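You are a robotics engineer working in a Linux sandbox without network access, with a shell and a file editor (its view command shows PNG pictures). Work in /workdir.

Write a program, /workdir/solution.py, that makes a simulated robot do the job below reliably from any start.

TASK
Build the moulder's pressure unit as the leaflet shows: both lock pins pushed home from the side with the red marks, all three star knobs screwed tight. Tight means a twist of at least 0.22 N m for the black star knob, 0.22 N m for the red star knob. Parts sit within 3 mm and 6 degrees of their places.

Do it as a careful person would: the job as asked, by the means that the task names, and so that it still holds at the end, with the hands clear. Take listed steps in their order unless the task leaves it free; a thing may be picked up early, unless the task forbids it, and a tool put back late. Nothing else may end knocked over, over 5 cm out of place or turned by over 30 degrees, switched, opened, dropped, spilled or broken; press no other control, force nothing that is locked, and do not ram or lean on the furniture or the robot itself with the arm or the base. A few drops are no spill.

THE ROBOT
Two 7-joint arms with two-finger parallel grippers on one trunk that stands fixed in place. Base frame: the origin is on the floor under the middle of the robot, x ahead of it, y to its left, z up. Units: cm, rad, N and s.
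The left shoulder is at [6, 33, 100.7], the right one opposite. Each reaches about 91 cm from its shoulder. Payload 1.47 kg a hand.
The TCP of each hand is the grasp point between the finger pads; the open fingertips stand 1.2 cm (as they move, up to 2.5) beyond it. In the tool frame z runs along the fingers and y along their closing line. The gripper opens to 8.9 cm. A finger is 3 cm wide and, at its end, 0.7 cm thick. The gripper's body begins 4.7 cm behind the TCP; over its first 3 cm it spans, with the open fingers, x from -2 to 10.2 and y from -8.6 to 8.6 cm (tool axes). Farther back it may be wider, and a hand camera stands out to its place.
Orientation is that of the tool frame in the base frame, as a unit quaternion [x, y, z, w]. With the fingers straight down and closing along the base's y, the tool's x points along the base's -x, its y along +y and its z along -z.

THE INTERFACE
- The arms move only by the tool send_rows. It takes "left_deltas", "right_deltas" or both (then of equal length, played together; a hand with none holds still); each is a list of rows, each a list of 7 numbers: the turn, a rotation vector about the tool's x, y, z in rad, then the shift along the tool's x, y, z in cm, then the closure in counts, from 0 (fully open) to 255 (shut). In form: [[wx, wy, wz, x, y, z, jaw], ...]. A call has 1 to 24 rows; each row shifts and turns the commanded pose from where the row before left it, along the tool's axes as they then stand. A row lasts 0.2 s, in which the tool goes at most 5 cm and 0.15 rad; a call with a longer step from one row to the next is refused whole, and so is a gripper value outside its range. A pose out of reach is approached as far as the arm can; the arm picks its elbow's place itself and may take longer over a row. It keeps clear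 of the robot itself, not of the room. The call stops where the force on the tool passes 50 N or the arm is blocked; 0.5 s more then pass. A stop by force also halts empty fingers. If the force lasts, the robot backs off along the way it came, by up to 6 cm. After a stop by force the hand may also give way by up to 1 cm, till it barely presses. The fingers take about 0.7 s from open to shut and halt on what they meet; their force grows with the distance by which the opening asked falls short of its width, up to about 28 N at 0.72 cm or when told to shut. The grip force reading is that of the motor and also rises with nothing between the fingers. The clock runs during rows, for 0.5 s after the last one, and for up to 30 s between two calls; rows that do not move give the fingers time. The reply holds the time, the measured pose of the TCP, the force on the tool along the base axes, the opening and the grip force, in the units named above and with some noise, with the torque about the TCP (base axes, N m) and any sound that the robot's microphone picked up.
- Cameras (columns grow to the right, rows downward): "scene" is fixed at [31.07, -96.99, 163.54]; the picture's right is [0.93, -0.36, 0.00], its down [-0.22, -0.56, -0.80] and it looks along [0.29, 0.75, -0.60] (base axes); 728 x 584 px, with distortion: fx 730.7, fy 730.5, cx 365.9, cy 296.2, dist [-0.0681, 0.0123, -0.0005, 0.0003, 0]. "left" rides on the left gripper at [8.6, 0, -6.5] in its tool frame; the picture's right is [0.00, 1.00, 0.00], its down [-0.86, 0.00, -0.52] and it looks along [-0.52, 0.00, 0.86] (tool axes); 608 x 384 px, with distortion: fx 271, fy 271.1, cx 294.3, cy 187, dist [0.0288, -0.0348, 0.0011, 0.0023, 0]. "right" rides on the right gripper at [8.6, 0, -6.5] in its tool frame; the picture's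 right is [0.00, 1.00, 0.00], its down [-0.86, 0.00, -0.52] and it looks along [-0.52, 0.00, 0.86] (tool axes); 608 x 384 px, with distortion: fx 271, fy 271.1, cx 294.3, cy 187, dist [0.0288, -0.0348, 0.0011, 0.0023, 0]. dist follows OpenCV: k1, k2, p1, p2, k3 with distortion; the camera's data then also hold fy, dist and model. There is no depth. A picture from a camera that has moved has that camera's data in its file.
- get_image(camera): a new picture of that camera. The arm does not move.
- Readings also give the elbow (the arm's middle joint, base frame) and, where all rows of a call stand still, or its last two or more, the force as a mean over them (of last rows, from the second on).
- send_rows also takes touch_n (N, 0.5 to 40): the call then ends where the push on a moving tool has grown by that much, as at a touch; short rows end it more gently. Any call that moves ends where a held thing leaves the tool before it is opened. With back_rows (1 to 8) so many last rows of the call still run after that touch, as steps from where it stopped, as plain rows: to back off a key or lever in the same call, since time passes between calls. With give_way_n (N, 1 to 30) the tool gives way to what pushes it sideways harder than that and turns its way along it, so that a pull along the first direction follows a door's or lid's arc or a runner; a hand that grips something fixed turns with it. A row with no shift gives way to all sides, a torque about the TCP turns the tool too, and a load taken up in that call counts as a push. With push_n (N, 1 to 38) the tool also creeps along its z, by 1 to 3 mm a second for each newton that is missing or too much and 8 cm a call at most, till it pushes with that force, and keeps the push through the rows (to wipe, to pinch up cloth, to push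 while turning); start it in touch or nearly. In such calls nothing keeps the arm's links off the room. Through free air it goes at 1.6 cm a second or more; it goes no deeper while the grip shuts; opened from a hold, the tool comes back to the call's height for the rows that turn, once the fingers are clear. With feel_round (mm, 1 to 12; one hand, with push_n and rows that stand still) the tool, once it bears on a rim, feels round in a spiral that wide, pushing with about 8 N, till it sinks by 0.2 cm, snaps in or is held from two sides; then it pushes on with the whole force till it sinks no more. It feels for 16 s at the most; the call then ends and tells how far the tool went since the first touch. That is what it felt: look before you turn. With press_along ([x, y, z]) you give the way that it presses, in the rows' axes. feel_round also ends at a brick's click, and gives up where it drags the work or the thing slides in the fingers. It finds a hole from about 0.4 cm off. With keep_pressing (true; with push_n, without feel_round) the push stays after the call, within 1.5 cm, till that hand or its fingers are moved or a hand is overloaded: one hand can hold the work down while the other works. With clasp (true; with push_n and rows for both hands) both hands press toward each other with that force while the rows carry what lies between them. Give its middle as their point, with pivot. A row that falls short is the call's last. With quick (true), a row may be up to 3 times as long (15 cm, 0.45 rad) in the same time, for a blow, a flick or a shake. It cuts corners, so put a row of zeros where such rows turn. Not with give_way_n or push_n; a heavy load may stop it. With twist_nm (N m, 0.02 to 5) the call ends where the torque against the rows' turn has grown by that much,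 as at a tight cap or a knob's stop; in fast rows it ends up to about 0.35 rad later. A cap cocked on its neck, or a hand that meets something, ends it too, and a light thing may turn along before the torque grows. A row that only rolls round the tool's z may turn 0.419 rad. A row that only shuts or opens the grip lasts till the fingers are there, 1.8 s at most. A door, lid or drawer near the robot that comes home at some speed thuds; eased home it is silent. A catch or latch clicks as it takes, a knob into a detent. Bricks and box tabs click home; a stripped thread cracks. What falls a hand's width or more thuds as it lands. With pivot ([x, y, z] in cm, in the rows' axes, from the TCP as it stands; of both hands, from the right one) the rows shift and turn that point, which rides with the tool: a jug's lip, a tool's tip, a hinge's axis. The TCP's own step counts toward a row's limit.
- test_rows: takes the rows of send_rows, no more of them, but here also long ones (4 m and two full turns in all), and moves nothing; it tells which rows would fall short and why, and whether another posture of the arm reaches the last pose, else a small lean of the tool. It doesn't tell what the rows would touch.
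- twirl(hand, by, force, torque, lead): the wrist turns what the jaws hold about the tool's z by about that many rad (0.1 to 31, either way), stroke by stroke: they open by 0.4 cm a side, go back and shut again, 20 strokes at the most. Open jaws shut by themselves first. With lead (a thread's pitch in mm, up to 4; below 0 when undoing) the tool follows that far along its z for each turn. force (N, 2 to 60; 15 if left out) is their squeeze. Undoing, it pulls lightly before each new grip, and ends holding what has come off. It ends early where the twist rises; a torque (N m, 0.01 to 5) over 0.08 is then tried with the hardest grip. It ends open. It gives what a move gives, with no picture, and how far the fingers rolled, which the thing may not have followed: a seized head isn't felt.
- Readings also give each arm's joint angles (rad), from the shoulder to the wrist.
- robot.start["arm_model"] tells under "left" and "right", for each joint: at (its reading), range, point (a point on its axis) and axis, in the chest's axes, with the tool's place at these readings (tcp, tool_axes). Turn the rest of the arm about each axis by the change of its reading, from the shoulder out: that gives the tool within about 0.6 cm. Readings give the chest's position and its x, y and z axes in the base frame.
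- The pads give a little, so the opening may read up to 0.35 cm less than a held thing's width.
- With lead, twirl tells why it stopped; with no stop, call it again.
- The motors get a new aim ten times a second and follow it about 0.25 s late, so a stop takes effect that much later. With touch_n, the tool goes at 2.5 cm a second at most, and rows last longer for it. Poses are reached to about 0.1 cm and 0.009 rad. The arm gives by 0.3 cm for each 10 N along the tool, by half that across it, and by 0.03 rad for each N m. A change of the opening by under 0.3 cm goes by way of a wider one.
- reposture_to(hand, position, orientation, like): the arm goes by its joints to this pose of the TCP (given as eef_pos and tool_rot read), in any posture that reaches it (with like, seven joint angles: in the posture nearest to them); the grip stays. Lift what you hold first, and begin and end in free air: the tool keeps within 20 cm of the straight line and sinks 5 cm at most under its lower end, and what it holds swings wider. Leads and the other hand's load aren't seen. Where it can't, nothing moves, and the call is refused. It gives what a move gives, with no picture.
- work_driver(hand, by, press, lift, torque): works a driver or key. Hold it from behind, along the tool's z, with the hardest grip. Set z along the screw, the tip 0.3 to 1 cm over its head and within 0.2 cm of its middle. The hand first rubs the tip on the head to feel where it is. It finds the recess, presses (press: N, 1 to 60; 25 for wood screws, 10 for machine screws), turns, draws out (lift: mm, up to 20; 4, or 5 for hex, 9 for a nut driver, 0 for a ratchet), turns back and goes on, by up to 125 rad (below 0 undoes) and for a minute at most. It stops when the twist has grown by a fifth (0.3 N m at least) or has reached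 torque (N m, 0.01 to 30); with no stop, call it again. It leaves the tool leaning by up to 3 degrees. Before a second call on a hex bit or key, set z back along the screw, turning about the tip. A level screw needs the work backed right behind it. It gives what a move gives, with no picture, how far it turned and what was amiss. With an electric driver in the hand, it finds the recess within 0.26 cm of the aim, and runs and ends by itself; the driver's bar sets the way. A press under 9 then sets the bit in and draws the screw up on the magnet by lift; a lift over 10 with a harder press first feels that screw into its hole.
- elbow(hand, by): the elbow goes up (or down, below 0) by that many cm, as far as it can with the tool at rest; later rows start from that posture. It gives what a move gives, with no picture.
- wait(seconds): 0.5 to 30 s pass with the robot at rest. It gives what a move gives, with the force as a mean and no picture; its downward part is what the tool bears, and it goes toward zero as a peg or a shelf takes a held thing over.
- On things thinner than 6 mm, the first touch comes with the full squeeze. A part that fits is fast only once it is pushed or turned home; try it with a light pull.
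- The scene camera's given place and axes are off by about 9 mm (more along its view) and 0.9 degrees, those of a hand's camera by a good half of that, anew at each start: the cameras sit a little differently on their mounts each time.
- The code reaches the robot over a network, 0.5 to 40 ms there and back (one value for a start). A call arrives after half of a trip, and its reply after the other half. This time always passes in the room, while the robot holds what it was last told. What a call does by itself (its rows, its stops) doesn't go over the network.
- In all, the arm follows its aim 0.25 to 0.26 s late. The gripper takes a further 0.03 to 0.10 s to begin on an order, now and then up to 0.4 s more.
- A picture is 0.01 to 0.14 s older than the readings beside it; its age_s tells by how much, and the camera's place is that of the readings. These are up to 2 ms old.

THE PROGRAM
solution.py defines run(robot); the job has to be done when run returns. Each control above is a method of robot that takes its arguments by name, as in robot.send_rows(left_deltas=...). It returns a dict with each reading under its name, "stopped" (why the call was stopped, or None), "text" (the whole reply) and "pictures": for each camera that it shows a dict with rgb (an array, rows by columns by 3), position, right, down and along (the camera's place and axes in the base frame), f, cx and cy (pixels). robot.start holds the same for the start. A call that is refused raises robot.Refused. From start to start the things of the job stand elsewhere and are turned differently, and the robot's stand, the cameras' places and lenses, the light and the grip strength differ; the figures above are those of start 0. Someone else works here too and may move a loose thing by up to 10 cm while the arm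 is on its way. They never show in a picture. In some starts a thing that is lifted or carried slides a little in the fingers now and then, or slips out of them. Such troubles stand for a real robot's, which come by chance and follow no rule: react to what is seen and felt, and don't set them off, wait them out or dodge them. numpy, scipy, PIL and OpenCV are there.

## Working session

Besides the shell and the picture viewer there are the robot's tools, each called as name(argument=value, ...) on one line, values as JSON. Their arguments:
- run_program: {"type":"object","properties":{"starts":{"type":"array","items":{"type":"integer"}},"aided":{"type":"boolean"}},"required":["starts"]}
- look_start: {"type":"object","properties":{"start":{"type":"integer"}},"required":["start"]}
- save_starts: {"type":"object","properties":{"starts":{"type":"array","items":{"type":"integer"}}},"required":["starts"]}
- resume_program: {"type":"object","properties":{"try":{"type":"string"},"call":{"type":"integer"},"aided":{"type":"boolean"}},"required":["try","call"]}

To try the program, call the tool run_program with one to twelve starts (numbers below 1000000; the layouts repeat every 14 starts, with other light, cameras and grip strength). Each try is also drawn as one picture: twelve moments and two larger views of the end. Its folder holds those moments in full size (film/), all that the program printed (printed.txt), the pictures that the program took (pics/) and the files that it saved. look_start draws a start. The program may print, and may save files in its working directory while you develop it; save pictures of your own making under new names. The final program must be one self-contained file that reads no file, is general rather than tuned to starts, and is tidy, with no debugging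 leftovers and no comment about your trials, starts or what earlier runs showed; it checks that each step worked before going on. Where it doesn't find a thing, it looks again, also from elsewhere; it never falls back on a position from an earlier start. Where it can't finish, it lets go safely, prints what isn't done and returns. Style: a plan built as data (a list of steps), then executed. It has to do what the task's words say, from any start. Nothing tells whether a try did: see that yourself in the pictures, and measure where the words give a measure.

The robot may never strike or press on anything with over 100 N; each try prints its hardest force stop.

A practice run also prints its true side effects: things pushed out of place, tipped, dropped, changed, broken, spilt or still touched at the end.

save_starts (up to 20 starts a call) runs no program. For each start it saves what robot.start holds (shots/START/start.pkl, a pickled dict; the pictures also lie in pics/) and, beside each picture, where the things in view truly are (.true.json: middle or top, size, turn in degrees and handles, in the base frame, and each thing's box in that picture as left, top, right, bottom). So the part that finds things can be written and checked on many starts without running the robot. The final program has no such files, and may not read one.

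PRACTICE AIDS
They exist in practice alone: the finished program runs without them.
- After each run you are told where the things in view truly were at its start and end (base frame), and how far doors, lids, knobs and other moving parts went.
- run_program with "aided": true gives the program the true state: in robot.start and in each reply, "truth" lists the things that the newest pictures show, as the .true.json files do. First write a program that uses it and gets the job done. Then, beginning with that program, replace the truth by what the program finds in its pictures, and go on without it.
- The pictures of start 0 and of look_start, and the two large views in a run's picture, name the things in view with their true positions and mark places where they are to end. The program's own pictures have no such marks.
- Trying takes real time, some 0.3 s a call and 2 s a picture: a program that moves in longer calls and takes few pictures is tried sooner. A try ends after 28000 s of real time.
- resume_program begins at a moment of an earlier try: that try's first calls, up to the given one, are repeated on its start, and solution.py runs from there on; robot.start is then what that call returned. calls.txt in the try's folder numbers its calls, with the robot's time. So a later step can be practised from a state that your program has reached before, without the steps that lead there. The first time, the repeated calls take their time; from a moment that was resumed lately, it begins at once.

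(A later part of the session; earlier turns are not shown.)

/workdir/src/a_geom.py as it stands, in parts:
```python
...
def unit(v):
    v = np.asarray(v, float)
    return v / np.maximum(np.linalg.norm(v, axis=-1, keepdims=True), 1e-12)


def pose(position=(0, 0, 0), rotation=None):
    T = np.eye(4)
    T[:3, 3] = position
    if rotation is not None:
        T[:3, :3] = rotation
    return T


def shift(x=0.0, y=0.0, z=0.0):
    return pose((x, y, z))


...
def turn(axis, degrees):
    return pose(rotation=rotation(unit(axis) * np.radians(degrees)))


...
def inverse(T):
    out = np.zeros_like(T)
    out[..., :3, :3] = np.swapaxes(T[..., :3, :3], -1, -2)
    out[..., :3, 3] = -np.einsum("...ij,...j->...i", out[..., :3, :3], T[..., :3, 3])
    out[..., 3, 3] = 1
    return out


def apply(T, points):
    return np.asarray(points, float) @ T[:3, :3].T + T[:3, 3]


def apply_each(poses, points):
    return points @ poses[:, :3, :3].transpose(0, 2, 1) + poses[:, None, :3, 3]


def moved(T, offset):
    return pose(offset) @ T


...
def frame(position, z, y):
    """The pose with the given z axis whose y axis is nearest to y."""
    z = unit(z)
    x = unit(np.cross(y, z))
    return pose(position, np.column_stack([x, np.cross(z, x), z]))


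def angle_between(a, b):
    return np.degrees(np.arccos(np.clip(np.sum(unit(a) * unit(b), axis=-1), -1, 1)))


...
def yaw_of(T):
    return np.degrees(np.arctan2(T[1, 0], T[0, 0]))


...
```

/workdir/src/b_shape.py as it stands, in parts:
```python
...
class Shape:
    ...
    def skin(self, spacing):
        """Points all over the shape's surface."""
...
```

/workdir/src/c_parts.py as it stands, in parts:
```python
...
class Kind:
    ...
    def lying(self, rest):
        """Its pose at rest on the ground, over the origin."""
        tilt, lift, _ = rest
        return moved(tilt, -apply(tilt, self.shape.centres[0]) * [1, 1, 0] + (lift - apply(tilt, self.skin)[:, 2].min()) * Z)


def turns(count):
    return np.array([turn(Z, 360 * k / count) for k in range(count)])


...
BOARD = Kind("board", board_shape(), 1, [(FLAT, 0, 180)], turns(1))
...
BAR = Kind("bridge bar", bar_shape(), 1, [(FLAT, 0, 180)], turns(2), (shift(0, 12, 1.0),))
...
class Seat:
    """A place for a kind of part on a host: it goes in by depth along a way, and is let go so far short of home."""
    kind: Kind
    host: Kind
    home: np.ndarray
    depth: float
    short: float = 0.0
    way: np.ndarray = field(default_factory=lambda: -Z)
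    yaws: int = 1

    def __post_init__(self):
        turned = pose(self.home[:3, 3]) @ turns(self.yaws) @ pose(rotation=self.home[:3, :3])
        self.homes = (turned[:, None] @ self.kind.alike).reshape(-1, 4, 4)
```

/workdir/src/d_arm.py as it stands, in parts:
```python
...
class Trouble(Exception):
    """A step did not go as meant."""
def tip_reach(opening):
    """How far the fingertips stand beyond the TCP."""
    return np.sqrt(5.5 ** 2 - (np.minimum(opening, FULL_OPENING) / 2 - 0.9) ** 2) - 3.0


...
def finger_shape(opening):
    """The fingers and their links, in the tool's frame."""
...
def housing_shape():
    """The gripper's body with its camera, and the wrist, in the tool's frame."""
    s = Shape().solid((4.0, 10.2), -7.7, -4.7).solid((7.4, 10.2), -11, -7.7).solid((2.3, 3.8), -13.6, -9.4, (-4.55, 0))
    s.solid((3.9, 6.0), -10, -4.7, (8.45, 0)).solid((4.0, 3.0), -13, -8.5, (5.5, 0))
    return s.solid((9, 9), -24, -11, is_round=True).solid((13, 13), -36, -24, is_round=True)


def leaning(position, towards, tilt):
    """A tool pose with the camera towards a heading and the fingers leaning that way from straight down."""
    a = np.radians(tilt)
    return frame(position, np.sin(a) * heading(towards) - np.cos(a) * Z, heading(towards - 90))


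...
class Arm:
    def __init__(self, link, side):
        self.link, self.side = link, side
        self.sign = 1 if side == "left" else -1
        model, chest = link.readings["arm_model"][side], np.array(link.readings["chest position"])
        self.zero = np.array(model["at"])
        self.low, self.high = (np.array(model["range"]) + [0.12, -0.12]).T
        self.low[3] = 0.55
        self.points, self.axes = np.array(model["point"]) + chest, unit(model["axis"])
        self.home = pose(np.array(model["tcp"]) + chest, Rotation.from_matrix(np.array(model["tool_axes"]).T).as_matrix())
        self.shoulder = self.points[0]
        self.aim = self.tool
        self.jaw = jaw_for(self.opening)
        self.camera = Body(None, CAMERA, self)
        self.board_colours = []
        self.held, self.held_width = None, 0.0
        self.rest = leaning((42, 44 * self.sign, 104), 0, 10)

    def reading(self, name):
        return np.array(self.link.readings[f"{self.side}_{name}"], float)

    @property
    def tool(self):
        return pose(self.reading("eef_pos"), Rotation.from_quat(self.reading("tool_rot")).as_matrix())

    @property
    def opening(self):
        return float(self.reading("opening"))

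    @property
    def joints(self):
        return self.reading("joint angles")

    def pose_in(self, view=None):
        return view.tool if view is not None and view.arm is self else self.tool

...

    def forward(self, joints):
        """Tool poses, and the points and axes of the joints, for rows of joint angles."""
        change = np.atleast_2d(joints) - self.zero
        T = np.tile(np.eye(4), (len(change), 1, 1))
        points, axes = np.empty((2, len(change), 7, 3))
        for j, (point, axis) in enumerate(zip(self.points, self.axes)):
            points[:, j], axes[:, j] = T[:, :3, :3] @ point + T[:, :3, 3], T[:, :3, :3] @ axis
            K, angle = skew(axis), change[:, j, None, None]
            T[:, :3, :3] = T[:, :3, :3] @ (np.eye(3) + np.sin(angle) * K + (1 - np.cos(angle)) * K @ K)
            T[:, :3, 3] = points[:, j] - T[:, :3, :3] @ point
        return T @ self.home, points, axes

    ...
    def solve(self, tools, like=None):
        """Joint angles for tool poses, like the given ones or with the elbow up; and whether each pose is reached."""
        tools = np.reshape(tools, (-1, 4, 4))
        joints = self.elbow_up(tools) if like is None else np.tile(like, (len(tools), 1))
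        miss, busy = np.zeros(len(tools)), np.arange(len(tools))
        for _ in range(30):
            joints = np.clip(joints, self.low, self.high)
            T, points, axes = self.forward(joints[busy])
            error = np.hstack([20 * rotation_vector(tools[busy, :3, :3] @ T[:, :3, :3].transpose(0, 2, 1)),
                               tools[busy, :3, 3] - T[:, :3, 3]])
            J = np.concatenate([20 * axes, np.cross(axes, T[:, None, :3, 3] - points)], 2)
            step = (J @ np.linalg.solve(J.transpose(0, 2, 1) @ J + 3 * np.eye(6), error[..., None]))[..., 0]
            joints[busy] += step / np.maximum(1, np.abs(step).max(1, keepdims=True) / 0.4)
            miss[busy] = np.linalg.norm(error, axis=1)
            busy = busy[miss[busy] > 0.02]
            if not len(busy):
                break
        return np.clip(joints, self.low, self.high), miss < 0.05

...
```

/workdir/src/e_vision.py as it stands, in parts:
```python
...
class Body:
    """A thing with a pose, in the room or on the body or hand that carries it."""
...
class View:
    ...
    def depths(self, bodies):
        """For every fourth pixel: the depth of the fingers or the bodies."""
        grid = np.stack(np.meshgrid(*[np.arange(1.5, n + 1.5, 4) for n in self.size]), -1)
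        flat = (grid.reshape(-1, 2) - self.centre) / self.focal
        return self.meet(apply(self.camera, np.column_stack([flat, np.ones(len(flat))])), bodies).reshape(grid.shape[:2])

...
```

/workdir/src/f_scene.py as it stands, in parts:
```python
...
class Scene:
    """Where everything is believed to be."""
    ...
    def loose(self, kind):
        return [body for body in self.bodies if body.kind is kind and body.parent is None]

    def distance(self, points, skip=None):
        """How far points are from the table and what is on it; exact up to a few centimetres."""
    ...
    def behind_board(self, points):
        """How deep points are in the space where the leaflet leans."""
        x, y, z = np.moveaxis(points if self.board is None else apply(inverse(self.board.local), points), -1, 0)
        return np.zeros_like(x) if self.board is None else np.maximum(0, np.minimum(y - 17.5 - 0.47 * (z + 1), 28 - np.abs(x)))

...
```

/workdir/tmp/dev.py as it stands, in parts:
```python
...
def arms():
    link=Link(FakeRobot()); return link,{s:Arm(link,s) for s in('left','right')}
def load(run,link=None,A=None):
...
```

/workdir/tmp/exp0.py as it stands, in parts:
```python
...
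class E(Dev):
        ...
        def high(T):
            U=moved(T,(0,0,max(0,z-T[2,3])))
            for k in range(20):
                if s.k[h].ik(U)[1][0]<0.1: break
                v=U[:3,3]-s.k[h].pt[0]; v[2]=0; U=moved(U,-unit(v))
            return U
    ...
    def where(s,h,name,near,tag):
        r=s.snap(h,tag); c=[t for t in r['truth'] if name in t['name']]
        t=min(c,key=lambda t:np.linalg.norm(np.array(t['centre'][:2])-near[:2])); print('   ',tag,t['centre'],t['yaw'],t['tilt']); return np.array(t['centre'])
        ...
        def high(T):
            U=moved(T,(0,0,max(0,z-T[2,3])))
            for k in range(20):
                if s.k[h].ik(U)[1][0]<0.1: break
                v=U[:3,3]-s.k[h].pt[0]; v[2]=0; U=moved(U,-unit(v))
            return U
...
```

```bash
cd /workdir
cat > src/g_planner.py <<'EOF'

# ---------------------------------------------------------------- choosing grips and paths

PICK_GAP, RELEASE_GAP, STAND_OFF = 1.8, 1.0, 6.0


@dataclass
class Grips:
    """Ways to hold a part across one width: tool poses in the part's frame, and what speaks against each."""
    width: float
    poses: np.ndarray
    costs: np.ndarray


def grips(width, closing, centres, depths, alongs=(0,), rolls=(0,), spins=(0,), cost=0.0):
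    """All leans of the fingers round some points of a part; deep, centred and square grips cost least."""
    poses, costs = [], []
    for spin, centre, roll, tilt, depth, along in itertools.product(spins, centres, rolls, range(-180, 180, 10), depths, alongs):
        lean = turn(Z, spin) @ frame(centre, -Z, closing) @ turn(X, roll) @ turn(Y, tilt)
        poses.append(lean @ shift(along, 0, depth - tip_reach(width)))
        costs.append(cost + 0.5 * (1 - depth / depths[0]) + 0.25 * abs(along) + abs(roll) / 15 + 0.1 * np.hypot(*centre[:2]))
    return Grips(width, np.array(poses), np.array(costs))


@functools.cache
def grips_for(kind):
    aside = (0, -0.8, 0.8)
    if kind is UPRIGHT:
        return [grips(width, closing, [(0, 0, 6.0)], (1.3, 0.6), aside) for width, closing in ((1.8, X), (2.6, Y))]
    if kind is PIN:
        return [grips(1.4, Y, [(0, 0, 0.6)], (0.9, 0.6, 0.35), aside)]
    if kind is GUIDE:
        return [grips(1.6, X, [(0, y, 1.6) for y in (0, -2, 2, -3, 3, -4, 4)], (1.2, 0.7, 0.3), rolls=(0, -10, 10))]
    if kind is PLATE:
        return [grips(2.37, Y, [(0, 0, 3.0)], (0.9, 0.5, 0.2), (0, -0.6, 0.6), spins=range(0, 180, 15))]
    if kind is SLEEVE:
        return [grips(1.8, Y, [(0, 0, 1.5)], (1.0, 0.6, 0.3), aside)]
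    if kind is BAR:
        return [grips(3.23, Y, [(x, 0, 0.5) for x in (0, -3, 3)], (1.0, 0.6, 0.25), rolls=(0, -12, 12, -22, 22))]
    if kind is WASHER:
        return [grips(2.6, Y, [(0, 0, 0.25)], (0.6, 0.35, 0.15, 0.03), (*aside, -1.1, 1.1))]
    return [grips(4.15, Y, [(0, 0, 2.0)], (1.2, 0.7, 0.4), (0, -0.5, 0.5))]


@functools.cache
def pushes():
    """Tool poses, in a pin's frame, in which the shut fingers touch its head from behind."""
    fingers, head = finger_shape(0.1), PIN.skin[PIN.skin[:, 2] < PIN_HEAD]
    poses, costs = [], []
    for tilt, depth in itertools.product((*range(-150, -80, 10), *range(90, 160, 10)), (0.6, 0.3, 0.0, -0.4)):
        T = shift(x=-np.sign(tilt) * depth, z=-10) @ frame((0, 0, 0), -Z, Y) @ turn(Y, tilt) @ shift(z=-tip_reach(0))
        back = inverse(T)
        entry = min(fingers.entry(apply(back, point), apply(back, point - Z)[None]).min() for point in head)
        if np.isfinite(entry):
            poses.append(shift(z=entry) @ T)
            costs.append(0.4 * (0.6 - depth) + (abs(tilt) - 90) / 60)
    return Grips(0.1, np.array(poses), np.array(costs))


@functools.cache
def hand_points(opening, corners_only=False):
    """Points on the hand, and the room that each should keep; the more, the farther from the fingertips."""
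    shapes = (finger_shape(opening), 0.6), (housing_shape(), 1.5)
    signs = np.array([[1, 1, 1], [1, -1, 1], [-1, 1, 1], [-1, -1, 1]])
    points = np.vstack([(s.centres[~s.round, None] + s.halves[~s.round, None] * signs).reshape(-1, 3) if corners_only
                        else s.skin(spacing) for s, spacing in shapes])
    return points, np.interp(-points[:, 2], [-1, 0, 4.7, 24], [0, 0.1, 0.6, 2.0])


def backed(tool, distance):
    return tool @ shift(z=-distance)


def cheapest(rough, exact, most=60):
    """The cost and result of the best choice; exact(index) gives both, and a cost no lower than the rough one."""
    best = np.inf, None
    for index in np.argsort(rough)[:most]:
        if rough[index] >= best[0]:
            break
        best = min(best, exact(index), key=lambda choice: choice[0])
    return best


@dataclass
class Carry:
    """How an arm takes a part (grip: the tool in the part's frame) and how its tool stands when the part is home."""
    cost: float
    arm: Arm
    part: Body
    width: float
    grip: np.ndarray
    goal: np.ndarray


class Planner:
    def __init__(self, scene):
        self.scene = scene

    def room(self, tools, opening, skip=None, load=None):
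        """For each tool pose, the least room round the hand and its load."""
        points, margins = hand_points(round(opening, 1))
        if load is not None:
            points, margins = np.vstack([points, apply(load.local, load.kind.skin)]), np.pad(margins, (0, len(load.kind.skin)))
        return (self.scene.distance(apply_each(np.reshape(tools, (-1, 4, 4)), points), skip) - margins).min(1)

    def awkwardness(self, arm, tools, width, gap):
        """What speaks against each tool pose: its lean, the arm's stretch, and things near the hand."""
        flat = tools.reshape(-1, 4, 4)
        lift, roll = np.degrees(np.arcsin(flat[:, 2, :2].clip(-1, 1))).T
        outward = flat[:, :3, 3] - 24 * flat[:, :3, 2] - arm.shoulder
        stretch = np.linalg.norm(outward, axis=1)
        wrist = angle_between(np.cross(Z, flat[:, :3, 1]) * np.sign(-flat[:, 2, 2:3]), outward * [1, 1, 0])
        costs = ((lift - 20) / 35) ** 2 + (roll / 25) ** 2 + (np.maximum(stretch - 67, 0) / 5) ** 2 + (wrist / 160) ** 4
        possible = np.flatnonzero((flat[:, 2, 2] < -0.3) & (stretch < 72.5) & (np.abs(roll) < 40))
        points, margins = hand_points(round(width + gap, 1), True)
        points = apply_each(flat[possible], points + (tip_reach(width) - tip_reach(width + gap)) * Z)
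        room = (self.scene.distance(points) - margins).min(1)
        result = np.full(len(flat), np.inf)
        result[possible] = costs[possible] + np.where(room < 0.15, np.inf, 2.5 * np.maximum(0, 0.5 - room))
        result[possible] += 0.15 * self.scene.behind_board(points).max(1)
        return result.reshape(tools.shape[:-2])

    def best_pose(self, arm, tools, rough, width, gap, path, part=None):
        """The cost and index of the best tool pose that the arm reaches, and can come to or leave along a path of
        shifts with the fingers at width, and along its z with the fingers opened by gap."""
        def exact(index):
            tool = tools[index]
            holding = [moved(tool, offset) for offset in (np.zeros(3), *path)]
            leaving = [backed(tool, share * STAND_OFF) for share in (0, 0.25, 0.6, 1)]
            beyond = moved(tool, 0.6 * unit((tool[:3, 3] - arm.shoulder) * [1, 1, 0]))
            works = (self.room(leaving, width + gap).min() > 0.15 and self.room(holding, width, part).min() > 0
                     and arm.solve([beyond, holding[-1], leaving[-1]])[1].all())
            return rough[index] if works else np.inf, index

        return cheapest(rough, exact, 6)

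    def seat_poses(self, seat):
        """The poses in which a part is let go at a seat, and the shifts back along its way."""
        host = self.scene.one(seat.host).pose_in()
        way = host[:3, :3] @ seat.way
        return pose(-seat.short * way) @ host @ seat.homes, [-share * (seat.depth + 1 - seat.short) * way for share in (0.5, 1)]

    def carry(self, arms, part, seat):
        """The best way to bring a part to a seat in one grip, or None."""
        (homes, path), lift, found = self.seat_poses(seat), [2 * Z], []
        for arm, choices in itertools.product(arms, grips_for(part.kind)):
            picks, places = part.pose_in() @ part.kind.alike @ choices.poses[:, None], homes @ choices.poses[:, None]
            pick_costs = self.awkwardness(arm, picks, choices.width, PICK_GAP)
            usable = np.isfinite(pick_costs).any(1)
            place_costs = np.full(places.shape[:2], np.inf)
            place_costs[usable] = self.awkwardness(arm, places[usable], choices.width, RELEASE_GAP)

            def exact(g):
                place_cost, j = self.best_pose(arm, places[g], place_costs[g], choices.width, RELEASE_GAP, path)
                if j is not None:
                    pick_cost, i = self.best_pose(arm, picks[g], pick_costs[g], choices.width, PICK_GAP, lift, part)
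                    if i is not None:
                        cost = choices.costs[g] + pick_cost + place_cost
                        return cost, Carry(cost, arm, part, choices.width, part.kind.alike[i] @ choices.poses[g], places[g, j])
                return np.inf, None

            found.append(cheapest(choices.costs + pick_costs.min(1) + place_costs.min(1), exact))
        return min(found, key=lambda choice: choice[0])[1]

    def goal(self, arm, seat):
        """The best tool pose in which the part in the hand is at a seat, or None."""
        homes, path = self.seat_poses(seat)
        tools = homes @ inverse(arm.held.local)
        rough = self.awkwardness(arm, tools, arm.held_width, RELEASE_GAP)
        index = self.best_pose(arm, tools, rough, arm.held_width, RELEASE_GAP, path)[1]
        return None if index is None else tools[index]

    def push(self, arms, pin, seat):
        """The best way to push a pin home with shut fingers, or None."""
        host, choices, found = self.scene.one(seat.host).pose_in(), pushes(), []
        path = [-back * host[:3, :3] @ seat.way for back in (1.5, seat.short + 1.5)]
        tools = (host @ seat.homes @ choices.poses[:, None]).reshape(-1, 4, 4)
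        self.scene.bodies.remove(pin)
        for arm in arms:
            rough = self.awkwardness(arm, tools, choices.width, 0) + np.repeat(choices.costs, len(seat.homes))
            for _ in range(8):
                cost, index = self.best_pose(arm, tools, rough, choices.width, 0, path)
                if index is not None:
                    found.append(Carry(cost, arm, pin, choices.width, inverse(host @ seat.home) @ tools[index], tools[index]))
                    break
                rough[np.argsort(rough)[:6]] = np.inf
        self.scene.bodies.append(pin)
        return min(found, key=lambda carry: carry.cost, default=None)

    def stopovers(self, part, arms, rests):
        """Seats on free spots of the board where the part can be laid down."""
        board = self.scene.board.local
        spots = np.stack(np.meshgrid(np.arange(-36, 37, 2.0), np.arange(-12, 13, 2.0), [0]), -1).reshape(-1, 3)
        things = [apply(body.pose_in(), body.kind.skin) for body in self.scene.bodies if body is not part]
        things = np.vstack([apply(inverse(board), np.vstack(things)), BOARD.shape.centres[1:]])
        free = np.minimum(np.linalg.norm(spots[:, None, :2] - things[:, :2], axis=-1).min(1), (BOARD.shape.high - np.abs(spots))[:, :2].min(1) + 1)
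        free -= np.hypot(*part.kind.shape.high[:2]) if part.kind.shape.radius > 6 else part.kind.shape.radius
        places = apply(board, spots)
        stretch = np.min([np.abs(np.linalg.norm((places - arm.shoulder)[:, :2], axis=1) - 60) for arm in arms], 0)
        costs = 3 * np.maximum(0, 5 - free) + 0.4 * stretch + 0.1 * np.linalg.norm(places - part.pose_in()[:3, 3], axis=1)
        picked = []
        for index in np.argsort(costs):
            if free[index] > 1 and len(picked) < 2 and all(np.linalg.norm(spots[index] - spot) > 8 for spot in picked):
                picked.append(spots[index])
        return [Seat(part.kind, BOARD, moved(part.kind.lying(rest), spot), 0, yaws=1 if rest[2] == 1 else 12)
                for rest in rests for spot in picked]

    def raised(self, arm, tool, rise, like=None):
        """A reachable pose so far above the tool, drawn back as far as is needed; and its joint angles."""
        inward = unit((arm.shoulder - tool[:3, 3]) * [1, 1, 0])
        tools = np.array([moved(tool, rise * Z + back * inward) for back in np.linspace(0, 0.8 * rise, 7)])
        joints, reached = arm.solve(tools, like)
        depth = self.scene.behind_board(apply_each(tools, hand_points(FULL_OPENING, True)[0])).max(1)
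        index = np.argmin(np.where(reached, depth + 0.01 * np.arange(7), np.inf))
        return (tools[index], joints[index]) if reached.any() else None

    def route(self, arm, target):
        """A pose to rise to, and a pose with its joint angles to swing to from there, above the target."""
        rises = (0, 3, 6, 10, 14, 19)
        starts = [self.raised(arm, arm.aim, rise, arm.joints) for rise in rises]
        ends = [self.raised(arm, target, rise) for rise in rises]
        floor = BOARD_TOP + (3.0 if arm.held else 7.0)
        for a, b in sorted(itertools.product(range(len(rises)), repeat=2), key=sum):
            if starts[a] and ends[b]:
                path = arm.forward(np.linspace(starts[a][1], ends[b][1], 30))[0]
                low = apply_each(path, hand_points(round(arm.opening, 1), True)[0])[..., 2].min()
                if low > floor and all(self.room(part, arm.opening, load=arm.held).min() > 2.0 for part in (path[[0, -1]], path)):
                    return starts[a][0], *ends[b]
        raise Trouble(f"the {arm.side} arm has no free path")

    def viewpoints(self, arm, point):
        """Tool poses from which the camera sees a point from different sides."""
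        found = []
        for bearing, tilt in ((0, 12), (-65, 35), (65, 35), (0, 52), (-35, 48), (35, 48)):
            lean = leaning((0, 0, 0), arm.bearing(point) + bearing, tilt)
            camera = lean @ CAMERA
            tools = np.array([moved(lean, point - distance * camera[:3, 2] - camera[:3, 3]) for distance in (27, 29, 32)])
            usable = arm.solve(tools)[1] & (self.room(tools, FULL_OPENING) > 2.0)
            found += list(tools[usable][:1])
        return found
EOF
cat > tmp/t11.py <<'EOF'
exec(open('/workdir/tmp/dev.py').read())
KINDS={k.name:k for k in (*PARTS,BED)}
def scene_of(L):
    link,A=arms(); S=Scene(); b,bs,m=pickle.load(open(f'/workdir/tmp/scene{L}.pkl','rb'))
    S.board=Body(BOARD,b); S.bodies=[Body(KINDS[n],T) for n,T in bs]; return A,S
def desc(T,arm): return "(%.0f,%.0f h%.0f)"%(*np.degrees(np.arcsin(T[2,:2])),(yaw_of(T@turn(Z,90))+90-arm.bearing(T[:3,3])+180)%360-180)
def cdesc(c): 
    tip=c.grip@shift(z=tip_reach(c.width))
    return f"{c.arm.side[0]}{c.cost:.1f}{desc(c.part.pose_in()@c.grip,c.arm)}{desc(c.goal,c.arm)}"
SE=[Seat(UPRIGHT,BED,shift(x,0,BED_TOP),2.7) for x in(10,-10)]+[Seat(PIN,BED,shift(x,-SOCKET_FACE-PIN_HEAD,PIN_HEIGHT)@turn(X,-90),4.17,1.7,Y) for x in(10,-10)]
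SE+=[Seat(GUIDE,BED,shift(x,0,BED_TOP),1.5) for x in(DOWEL_X,-DOWEL_X)]+[Seat(PLATE,BED,shift(z=PLATE_HEIGHT),0.6),Seat(SLEEVE,PLATE,shift(z=BOSS_TOP),4.85),Seat(BAR,BED,shift(z=8.8),3.0)]
SE+=[Seat(WASHER,BAR,shift(x,0,1),2.0,0.5) for x in(10,-10)]+[Seat(BLACK_KNOB,BAR,shift(x,0,2.25),0.75) for x in(10,-10)]+[Seat(RED_KNOB,BAR,shift(z=1.75),0.75)]
if __name__=='__main__':
  for L in eval(sys.argv[1]):
    A,S=scene_of(L); P=Planner(S); AR=list(A.values()); o=f"L{L} "; t0=time.time(); pins=[]
    for seat in SE:
        for k in range(4):
            cs=[c for c in (P.carry(AR,p,seat) for p in S.loose(seat.kind)) if c]
            if cs: break
            p=S.loose(seat.kind)[0]
            for st in P.stopovers(p,AR,seat.kind.rests[:3]):
                c=P.carry(AR,p,st)
                if c: o+=f"[via {cdesc(c)} {(c.goal@inverse(c.grip))[:2,3]}]"; p.local=c.goal@inverse(c.grip); break
        if not cs: o+=f"\n   {seat.kind.name} NONE\n"; p.parent=S.one(seat.host); p.local=seat.home; continue
        c=min(cs,key=lambda c:c.cost); o+=seat.kind.name.split()[-1][:3]+':'+cdesc(c)+' '
        c.part.parent=S.one(seat.host); c.part.local=seat.home
        if seat.kind is PIN:
            pins.append((c.part,seat)); c=P.push(AR,c.part,seat); o+='push:'+(f"{c.arm.side[0]}{c.cost:.1f}{desc(c.goal,c.arm)} " if c else 'NONE ')
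    for p,seat in pins:
        c=P.push(AR,p,seat); o+='push:'+(f"{c.arm.side[0]}{c.cost:.1f}{desc(c.goal,c.arm)} " if c else 'NONE ')
    print(o,'%.0fs'%(time.time()-t0),flush=True)
EOF
export OMP_NUM_THREADS=1 OPENBLAS_NUM_THREADS=1; (python tmp/t11.py '[0,1,3]' > tmp/o1 2>&1 & python tmp/t11.py '[2,7]' > tmp/o2 2>&1; wait); cat tmp/o1 tmp/o2
```

```text
L0 upr:l0.1(20,0 h-47)(20,0 h-83) upr:r0.0(20,0 h-23)(20,0 h-34) pin:l3.0(1,-15 h-134)(0,-0 h7) push:l0.6(0,-0 h7) pin:r3.3(1,-15 h174)(-0,-15 h-31) push:r0.8(-0,-15 h-32) gui:l0.9(10,-0 h-37)(10,0 h12) gui:l0.9(10,0 h60)(10,0 h23) pla:l0.4(20,-0 h28)(20,0 h-44) sle:r0.3(20,-0 h-1)(20,0 h4) bar:l3.7(10,-13 h-75)(10,-12 h-76) was:r0.9(30,0 h18)(30,0 h-1) was:r0.9(30,0 h13)(30,0 h-4) kno:r0.3(29,-0 h1)(30,0 h-1) kno:r0.1(20,0 h-1)(20,0 h-4) kno:r1.1(40,-0 h7)(40,0 h4) push:NONE push:r2.8(-9,-30 h-31)  21s
L1 upr:l0.0(20,0 h-48)(20,0 h-57) upr:r0.2(30,0 h-14)(30,0 h-39) pin:r1.5(29,0 h-7)(30,0 h-27) push:r0.8(30,0 h-27) pin:r1.5(29,-0 h-0)(30,0 h-41) push:l0.8(30,0 h19) gui:l0.9(10,-0 h-50)(10,0 h32) gui:l1.1(10,-0 h-77)(10,0 h22) pla:l0.4(20,-0 h-8)(20,0 h11) sle:r0.4(20,-0 h-3)(20,0 h-2) 
   bridge bar NONE
was:r0.7(20,0 h7)(20,0 h65) was:r0.9(20,0 h2)(20,0 h6) kno:r0.1(19,0 h-2)(20,0 h5) kno:r0.3(20,-1 h-1)(20,0 h6) kno:r0.1(19,-0 h-6)(20,0 h-2) push:r2.0(50,0 h-27) push:l2.0(50,0 h19)  22s
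L3 upr:l0.0(20,0 h-48)(20,0 h28) upr:l0.2(30,0 h-45)(30,0 h20) pin:l2.1(39,-0 h49)(40,0 h-67) push:r0.6(0,-0 h49) [via r1.2(9,-0 h-1)(4,0 h-4) [ 69.53 -28.86]][via r1.8(4,0 h-4)(4,0 h-4) [ 69.53 -28.86]][via r1.8(4,0 h-4)(4,0 h-4) [ 69.53 -28.86]][via r1.8(4,0 h-4)(4,0 h-4) [ 69.53 -28.86]]
   lock pin NONE
gui:l0.9(10,-0 h-3)(10,0 h-68) gui:l1.2(16,0 h-103)(10,0 h-72) pla:l0.4(20,-0 h-7)(20,0 h-7) sle:l5.8(40,0 h54)(-50,0 h-95) 
   bridge bar NONE
was:r0.7(20,0 h7)(20,0 h-38) was:r1.2(30,0 h17)(30,0 h1) kno:l0.1(20,0 h-6)(20,0 h-3) kno:l0.2(19,0 h10)(20,0 h5) kno:r0.1(20,0 h7)(20,0 h-3) push:l2.0(-20,-0 h112)  23s
L2 upr:l0.0(20,0 h-48)(20,0 h-36) upr:r0.0(20,-0 h-13)(20,0 h-16) pin:r1.5(29,-0 h-1)(30,0 h-1) push:r0.8(30,0 h-1) pin:r1.5(30,0 h-7)(30,0 h-17) push:r0.8(30,0 h-18) gui:l0.9(10,0 h-18)(10,0 h55) gui:l1.2(10,0 h83)(10,0 h48) pla:l0.4(14,4 h-58)(10,0 h49) sle:r0.3(20,0 h51)(20,0 h6) 
   bridge bar NONE
was:r0.7(20,0 h7)(20,0 h-1) was:r0.8(20,0 h2)(20,0 h-1) kno:r0.1(19,-1 h-5)(20,0 h-1) kno:r1.5(-10,6 h-108)(40,0 h-1) kno:r0.1(20,0 h5)(20,0 h6) push:r2.0(50,0 h-1) push:r2.0(50,0 h-18)  24s
L7 upr:l0.0(20,0 h-46)(20,0 h-56) upr:r0.1(20,0 h-11)(20,0 h-38) pin:r1.5(29,0 h1)(30,0 h-25) push:r0.8(30,0 h-26) pin:r1.5(30,0 h-5)(30,0 h-40) push:l0.8(30,0 h21) gui:l0.9(10,-0 h-52)(10,0 h33) gui:l0.9(10,0 h-55)(10,0 h24) pla:l0.4(20,-0 h-14)(20,0 h12) sle:r0.4(20,-1 h9)(20,0 h-1) 
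   bridge bar NONE
was:r0.7(20,0 h-7)(20,0 h66) was:r0.8(20,0 h3)(20,0 h7) kno:r0.2(10,-0 h43)(10,0 h7) 
   black star knob NONE
kno:r0.1(20,-0 h20)(20,0 h-1) push:r2.0(50,0 h-25) push:l2.0(50,0 h20)  19s
```

```bash
cd /workdir && python - <<'EOF'
p='src/d_arm.py'; s=open(p).read()
s=s.replace('''        self.shoulder = self.points[0]
''','''        self.shoulder = self.points[0]
        self.span = np.linalg.norm(self.forward(self.low)[1][0, 5] - self.shoulder)
        wrist = apply(inverse(self.home), self.points[5])
        self.wrist_aside, self.wrist_back = np.hypot(*wrist[:2]), -wrist[2]
''')
s=s.replace('''    def forward(self, joints):''','''    def spare_reach(self, tools):
        """How much farther the arm could stretch at each tool pose."""
        x, y, z = np.einsum("nij,ni->jn", tools[:, :3, :3], self.shoulder - tools[:, :3, 3])
        return self.span - np.hypot(np.hypot(x, y) - self.wrist_aside, z + self.wrist_back)

    def forward(self, joints):''')
s=s.replace('''            step = (J @ np.linalg.solve''','''            urge = (J @ error[..., None])[..., 0]
            J[((joints[busy] <= self.low) & (urge < 0)) | ((joints[busy] >= self.high) & (urge > 0))] = 0
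            step = (J @ np.linalg.solve''')
open(p,'w').write(s)

p='src/g_planner.py'; s=open(p).read()
s=s.replace('''        outward = flat[:, :3, 3] - 24 * flat[:, :3, 2] - arm.shoulder
        stretch = np.linalg.norm(outward, axis=1)
        wrist = angle_between(np.cross(Z, flat[:, :3, 1]) * np.sign(-flat[:, 2, 2:3]), outward * [1, 1, 0])
        costs = ((lift - 20) / 35) ** 2 + (roll / 25) ** 2 + (np.maximum(stretch - 67, 0) / 5) ** 2 + (wrist / 160) ** 4
        possible = np.flatnonzero((flat[:, 2, 2] < -0.3) & (stretch < 72.5) & (np.abs(roll) < 40))
''','''        spare = arm.spare_reach(flat)
        wrist = angle_between(np.cross(Z, flat[:, :3, 1]), (flat[:, :3, 3] - arm.shoulder) * [1, 1, 0])
        costs = ((lift - 20) / 35) ** 2 + (roll / 25) ** 2 + (np.maximum(4 - spare, 0) / 4) ** 2 + (wrist / 160) ** 4
        possible = np.flatnonzero((flat[:, 2, 2] < -0.3) & (spare > 0.5) & (np.abs(roll) < 40))
''')
s=s.replace('''            beyond = moved(tool, 0.6 * unit((tool[:3, 3] - arm.shoulder) * [1, 1, 0]))
''','')
s=s.replace("arm.solve([beyond, holding[-1], leaving[-1]])","arm.solve([tool, holding[-1], leaving[-1]])")
s=s.replace('''    return [grips(4.15, Y, [(0, 0, 2.0)], (1.2, 0.7, 0.4), (0, -0.5, 0.5))]''','''    return [grips(4.15, Y, [(0, 0, 2.0)], (1.2, 0.7, 0.4), (0, -0.5, 0.5)),
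            grips(2.0, Y, [(0, 0, 0.6)], (0.7, 0.4), (-0.8, 0.8, -1.2, 1.2), cost=0.5)]''')
i=s.index('    def stopovers('); j=s.index('    def raised(')
s=s[:i]+'''    def free_spots(self, part, arms):
        """A few spots on the board, in its frame, with room for the part and a hand."""
        board, shape = self.scene.board.local, part.kind.shape
        spots = np.stack(np.meshgrid(np.arange(-36, 37, 2.0), np.arange(-12, 13, 2.0), [0]), -1).reshape(-1, 3)
        things = np.vstack([apply(body.pose_in(), body.kind.skin) for body in self.scene.bodies if body is not part])
        things = np.vstack([apply(inverse(board), things), BOARD.shape.centres[1:]])
        free = np.linalg.norm(spots[:, None, :2] - things[:, :2], axis=-1).min(1)
        free = np.minimum(free, (BOARD.shape.high - np.abs(spots))[:, :2].min(1)) - (shape.high - shape.low).max() / 2
        places = apply(board, spots)
        stretch = np.abs([np.linalg.norm((places - arm.shoulder)[:, :2], axis=1) - 62 for arm in arms])
        costs = 3 * np.maximum(0, 4 - free) + 0.3 * stretch.min(0) + 0.2 * stretch.max(0) + 0.1 * np.linalg.norm(places - part.pose_in()[:3, 3], axis=1)
        picked = []
        for index in np.argsort(costs):
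            if free[index] > 0.5 and len(picked) < 3 and all(np.linalg.norm(spots[index] - spot) > 8 for spot in picked):
                picked.append(spots[index])
        return picked

    def stopover(self, arms, part, seat):
        """A seat on the board from which the part goes more easily to its own, and the carry there; or None."""
        kind, lay, spots = part.kind, part.local, self.free_spots(part, arms)
        for rest, spot in itertools.product(kind.rests, spots):
            yaws = [0] if rest[2] == 1 else range(0, rest[2], 45)
            stops = [Seat(kind, BOARD, shift(*spot) @ turn(Z, yaw) @ kind.lying(rest), 0) for yaw in yaws]
            legs = [(stop, carry) for stop in stops if (carry := self.carry(arms, part, stop))]
            for stop, carry in sorted(legs, key=lambda leg: leg[1].cost):
                if carry.cost < 9 and rest[0][2, 2] > lay[2, 2] + 0.3:
                    return stop, carry
                part.local = self.scene.board.local @ stop.home
                onward = self.carry(arms, part, seat)
                part.local = lay
                if onward and onward.cost < HANDY or kind.round and abs(rest[0][2, 2] - lay[2, 2]) < 0.3 < gap(lay, self.scene.board.local @ stop.home)[0] / 20:
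                    return stop, carry
        return None

'''+s[j:]
s=s.replace("PICK_GAP, RELEASE_GAP, STAND_OFF = 1.8, 1.0, 6.0","PICK_GAP, RELEASE_GAP, STAND_OFF = 1.8, 1.0, 6.0\nHANDY = 4.5")
open(p,'w').write(s)
p='src/c_parts.py'; s=open(p).read()
s=s.replace('''    yaws: int = 1

    def __post_init__(self):
        turned = pose(self.home[:3, 3]) @ turns(self.yaws) @ pose(rotation=self.home[:3, :3])
        self.homes = (turned[:, None] @ self.kind.alike).reshape(-1, 4, 4)
''','''
    @property
    def homes(self):
        return self.home @ self.kind.alike
''')
open(p,'w').write(s)
p='tmp/t11.py'; s=open(p).read()
i=s.index("            if cs: break"); j=s.index("        if not cs:")
s=s[:i]+'''            if cs and (min(c.cost for c in cs)<HANDY or seat.kind is BAR): break
            p=S.loose(seat.kind)[0]; st=P.stopover(AR,p,seat)
            if not st: break
            c=st[1]; p.local=c.goal@inverse(c.grip); o+=f"[via {cdesc(c)} w{c.width} {p.local[:2,3].round()} T{angle_between(p.local[:3,2],Z):.0f}]"
'''+s[j:]
open(p,'w').write(s)
EOF
export OMP_NUM_THREADS=1 OPENBLAS_NUM_THREADS=1; (python tmp/t11.py '[0,1,3,5]' > tmp/o1 2>&1 & python tmp/t11.py '[2,7,8,11]' > tmp/o2 2>&1; wait); cat tmp/o1 tmp/o2
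```

```text
L0 upr:l0.1(20,0 h-47)(20,0 h-83) upr:r0.0(20,0 h-23)(20,0 h-34) pin:l2.8(1,-15 h-134)(0,-0 h7) push:l0.6(0,-0 h7) pin:r2.9(1,0 h174)(-0,-15 h-31) push:r0.8(-0,-15 h-32) gui:l0.8(10,-0 h-37)(10,0 h12) gui:l0.9(10,0 h60)(10,0 h23) pla:l0.4(20,-0 h43)(20,0 h-29) sle:r0.3(20,-0 h-1)(20,0 h4) bar:l3.5(10,-13 h-75)(10,-12 h-76) was:r0.9(30,0 h18)(30,0 h-1) was:r0.8(20,0 h-2)(20,0 h56) kno:r0.3(29,-0 h1)(30,0 h-1) kno:r0.1(19,0 h14)(20,0 h-4) kno:r1.3(40,-0 h7)(40,0 h4) push:NONE push:r2.7(-9,-30 h-31)  19s
L1 upr:l0.0(20,0 h-48)(20,0 h-57) upr:r0.2(20,0 h-14)(20,0 h-39) pin:r1.5(29,0 h-7)(30,0 h-27) push:r0.8(30,0 h-27) pin:r1.5(29,-0 h-0)(30,0 h-41) push:l0.8(30,0 h19) gui:l0.9(10,-0 h-50)(10,0 h32) gui:l1.0(10,-0 h-77)(10,0 h22) pla:l0.4(20,-0 h-8)(20,0 h11) sle:r0.3(20,-0 h-3)(20,0 h-2) 
   bridge bar NONE
was:r0.7(20,0 h-8)(20,0 h65) was:r0.7(20,0 h2)(20,0 h6) kno:r0.1(19,0 h-2)(20,0 h5) kno:r0.2(20,-1 h-1)(20,0 h6) kno:r0.1(19,-0 h-6)(20,0 h-2) push:r2.0(50,0 h-27) push:l2.0(50,0 h19)  19s
L3 upr:l0.0(20,0 h-48)(20,0 h28) upr:l0.2(30,0 h-45)(30,0 h20) pin:l2.0(39,-0 h49)(40,0 h-67) push:r0.6(0,-0 h49) [via r1.2(4,0 h-16)(4,0 h-16) w1.4 [ 65. -15.] T96][via r1.8(4,0 h-5)(4,0 h-5) w1.4 [ 67. -27.] T96][via r1.8(4,0 h-16)(4,0 h-16) w1.4 [ 65. -15.] T96][via r1.8(4,0 h-5)(4,0 h-5) w1.4 [ 67. -27.] T96]
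   lock pin NONE
gui:l0.9(10,-0 h-3)(10,0 h-68) gui:l1.0(16,0 h-103)(10,0 h-72) pla:l0.4(20,-0 h-7)(20,0 h-7) [via r1.0(0,0 h-17)(0,0 h-17) w1.8 [ 64. -15.] T90][via r0.8(10,0 h-7)(10,0 h-7) w1.8 [ 66. -25.] T90][via r0.8(10,0 h-16)(10,0 h-16) w1.8 [ 64. -15.] T90][via r0.8(10,0 h-7)(10,0 h-7) w1.8 [ 66. -25.] T90]sle:l5.2(50,0 h44)(-40,0 h-95) 
   bridge bar NONE
was:r0.7(20,0 h-8)(20,0 h-38) was:r1.1(30,0 h17)(30,0 h1) kno:l0.1(20,0 h-6)(20,0 h-3) kno:l0.1(19,0 h10)(20,0 h5) kno:r0.1(20,0 h7)(20,0 h-3) push:l2.0(50,0 h-67)  82s
L5 upr:l0.0(20,0 h-47)(20,0 h22) upr:l0.0(20,0 h-51)(20,0 h30) pin:l3.3(0,-15 h-134)(-0,-15 h-65) push:l0.8(-0,-15 h-65) pin:r1.5(30,-0 h-6)(30,0 h58) push:l0.6(0,-0 h-56) gui:l0.9(10,-0 h19)(10,0 h-70) gui:l1.2(10,0 h77)(10,0 h-66) pla:l0.4(20,0 h-14)(20,0 h10) sle:r0.4(21,0 h0)(20,0 h-1) 
   bridge bar NONE
was:r1.6(40,0 h33)(40,0 h3) was:r0.8(20,-0 h-2)(20,0 h-35) kno:r1.0(40,-0 h-32)(40,0 h3) kno:r0.2(19,-0 h30)(20,0 h-5) kno:r0.1(20,0 h8)(20,0 h-1) push:NONE push:l1.8(-20,-0 h-56)  15s
L2 upr:l0.0(20,0 h-48)(20,0 h-36) upr:r0.0(20,-0 h-13)(20,0 h-16) pin:r1.5(29,-0 h-1)(30,0 h-1) push:r0.8(30,0 h-1) pin:r1.5(30,0 h-7)(30,0 h-17) push:r0.8(30,0 h-18) gui:l0.9(10,0 h-18)(10,0 h55) gui:l1.1(10,0 h83)(10,0 h48) pla:l0.4(14,4 h-58)(10,0 h49) sle:r0.3(20,0 h51)(20,0 h6) 
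   bridge bar NONE
was:r0.7(20,0 h7)(20,0 h-1) was:r0.7(20,0 h2)(20,0 h-1) kno:r0.1(19,-0 h-20)(20,0 h-1) kno:r1.6(-10,6 h-108)(40,0 h-1) kno:r0.1(20,0 h5)(20,0 h6) push:r2.0(50,0 h-1) push:r2.0(50,0 h-18)  21s
L7 upr:l0.0(20,0 h-46)(20,0 h-56) upr:r0.0(20,0 h-11)(20,0 h-38) pin:r1.5(29,0 h1)(30,0 h-25) push:r0.8(30,0 h-26) pin:r1.5(30,0 h-5)(30,0 h-40) push:l0.8(30,0 h21) gui:l0.9(10,-0 h-52)(10,0 h33) gui:l0.9(10,0 h-55)(10,0 h24) pla:l0.4(20,-0 h-14)(20,0 h12) sle:r0.4(20,-1 h9)(20,0 h-1) 
   bridge bar NONE
was:r0.7(20,0 h3)(20,0 h66) was:r0.7(20,0 h-7)(20,0 h7) kno:r0.2(10,-0 h43)(10,0 h7) [via r6.2(-30,-0 h-102)(-30,0 h-102) w2.0 [ 65. -19.] T90][via r2.2(59,0 h-15)(59,0 h-15) w4.15 [ 64. -17.] T51]kno:r1.5(-10,-12 h-5)(40,0 h7) kno:r0.1(20,-0 h20)(20,0 h-1) push:r2.0(50,0 h-25) push:l2.0(50,0 h20)  34s
L8 upr:l0.0(20,0 h-47)(20,0 h-61) upr:l0.0(20,0 h39)(20,0 h13) pin:r1.5(29,-0 h-6)(30,0 h-31) push:r0.8(30,0 h-31) pin:r1.5(29,-0 h-12)(30,0 h-44) push:l0.8(30,0 h14) gui:l0.9(10,0 h54)(10,0 h28) gui:l1.0(4,2 h42)(10,0 h18) pla:l0.4(20,0 h-13)(20,0 h22) sle:r0.4(20,-0 h-10)(20,0 h-6) bar:l3.4(10,-13 h-75)(10,-12 h-71) was:r0.7(20,0 h3)(20,0 h61) was:r0.9(30,-0 h-17)(30,0 h3) kno:r0.1(19,-0 h-1)(20,0 h1) kno:r0.3(29,-0 h-23)(30,0 h3) [via r4.5(-20,-0 h-62)(-20,0 h-62) w2.0 [ 66. -14.] T90]kno:r4.4(-19,15 h116)(70,0 h-21) push:r2.0(50,0 h-31) push:l2.0(50,0 h14)  36s
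L11 upr:l0.0(20,1 h-47)(20,0 h28) upr:l0.0(20,0 h-51)(20,0 h20) pin:l1.6(30,0 h45)(30,0 h-67) push:r0.6(0,-0 h47) pin:l2.0(40,-0 h50)(40,0 h-73) push:l0.9(30,0 h-74) gui:l0.9(18,1 h-99)(10,0 h-68) gui:l2.2(10,-11 h-93)(10,-10 h-72) pla:l0.4(20,0 h32)(20,0 h-22) sle:r0.4(20,0 h5)(20,0 h-5) bar:l3.5(10,-14 h-75)(10,-12 h25) was:r0.7(20,0 h3)(20,0 h-39) was:r0.9(30,0 h13)(30,0 h-0) kno:r0.1(20,-0 h6)(20,0 h5) kno:l0.2(20,0 h1)(20,0 h5) kno:r0.1(20,0 h9)(20,0 h-5) push:l2.0(50,0 h-67) push:l2.0(50,0 h-74)  19s
```

```bash
cd /workdir && cat runs/009*/solution.py | sed -n 5,30p; grep -n "bar" runs/009*/printed.txt | cut -c1-250 | head; grep -n "reposture" runs/009*/printed.txt | cut -c1-250 | head -5
```

```text
    except SystemExit: pass
    d.save(); print('real',time.time()-t0)
def go(d):
    R,L='right','left'; d.safe=96; B=np.array([65.55,4.5,75])
    def bar(p):
        T=G([0,0,0],-90,10,3.38); return pose(p)@turn(Y,-22)@moved(T,(0,0,-0.1))
    d.pick(L,bar([81.49,4.5,76.5]),2.7,3,'bar')
    d.by(L,(-6,0,11)); d.snap(L,'bar up'); d.truth(L,['bar'])
    T=bar(B+[0,0,9.12+0.5]); d.by(L,T[:3,3]+[0,0,4.5]-d.cmd[L][:3,3])
    d.put(L,T,2.8,'bar',(65.55,4.5),ok=0.5,go=False)
    d.truth(L,['bar','plate','upright'])
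    d.drop(L,3.4,7); d.truth(L,['bar','plate','sleeve','bed'])
    d.fly(L,G([44,40,100],0),100)
    for wy,sy in((-15.5,-5.5),(-22,14.5)):
        d.pick(R,G([80.5+0.3,wy,76.0],0,25,2.6),2.2,4,'washer')
        d.put(R,G([65.55+0.3,sy,75+10.12+0.3+0.45],0,25,2.6),1.25,'washer',(65.55,sy),ok=0.3)
        d.drop(R,2.6,6); d.truth(R,['washer','bar'])
    d.pick(R,G([75.1,-28.9,76.0],30,0,4.1),4.1,5,'knob')
    T=G([65.55,-5.5,75+11.8+1.0+0.4],30,0,4.1); d.fly(R,T,96); d.fine(R,T); c=d.where(R,'black',np.array([65.5,-5.5]),'above stud')
    T=moved(d.T(R),[65.55-c[0],-5.5-c[1],0]); d.fine(R,T); d.say(R,'above')
    d.by(R,(0,0,-2),lin=0.15,touch_n=4); d.say(R,'down'); d.where(R,'black',np.array([65.5,-5.5]),'on stud')
3:[6] t273.1 grip bar: tip [81.5   4.48 76.46] F [0.44, 0.12, 1.39] M [0.01, -0.02, -0.04] open 3.32 21.3  
5:   truth [('bridge bar', [75.5, 4.4, 89.5], -90.0, 0)]
6:    above bar [65.5, 4.6, 87.8] -90.0 1
8:   truth [('bridge upright', [65.6, 14.5, 81.5], -90.0, 0), ('bridge upright', [65.6, -5.5, 81.5], -90.0, 0), ('pressure plate', [65.6, 4.5, 82.1], -90.0, 0), ('bridge bar', [65.6, 4.5, 84.3], -90.0, 0)]
10:   truth [('moulder bed', [65.5, 4.5, 77.0], -90.0, 0), ('pressure plate', [65.6, 4.5, 82.1], -90.0, 0), ('gap sleeve', [65.6, 4.5, 82.6], -44.0, 0), ('bridge bar', [65.6, 4.5, 84.3], -90.0, 0)]
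22:   truth [('nylon washer', [65.5, -5.5, 85.0], -90.0, 0), ('nylon washer', [80.5, -22.0, 75.9], -90.0, 0), ('bridge bar', [65.6, 4.5, 84.3], -90.0, 0)]
32:   truth [('nylon washer', [65.5, -5.5, 85.0], -90.0, 0), ('nylon washer', [65.6, 14.5, 85.0], -88.0, 0), ('bridge bar', [65.6, 4.5, 84.3], -90.0, 0)]
1:   reposture 4.6s (real 3.1) dq 2.71 asked [ 0.35  0.95  0.01  0.73  0.03  1.04 -1.26] got [0.342, 0.949, 0.019, 0.731, 0.03, 1.044, -1.265] err 0.03 0.20 None
11:   reposture 2.6s (real 1.6) dq 0.97 asked [-0.18 -0.3   0.    2.25 -0.    1.19 -0.18] got [-0.169, -0.3, -0.009, 2.251, -0.003, 1.189, -0.18] err 0.07 0.26 None
13:   reposture 2.8s (real 2.0) dq 1.75 asked [ 0.28  0.74 -0.04  1.09 -0.11  0.89  0.31] got [0.293, 0.745, -0.052, 1.089, -0.094, 0.89, 0.309] err 0.16 0.24 None
17:   reposture 2.2s (real 2.3) dq 0.59 asked [ 0.56  0.36 -0.09  1.74 -0.27  0.67  0.67] got [0.574, 0.36, -0.103, 1.74, -0.264, 0.672, 0.663] err 0.08 0.23 None
23:   reposture 1.3s (real 1.5) dq 0.50 asked [ 0.18  0.67 -0.03  1.21 -0.07  0.83  0.2 ] got [0.206, 0.677, -0.063, 1.21, -0.044, 0.827, 0.187] err 0.12 0.13 None
```

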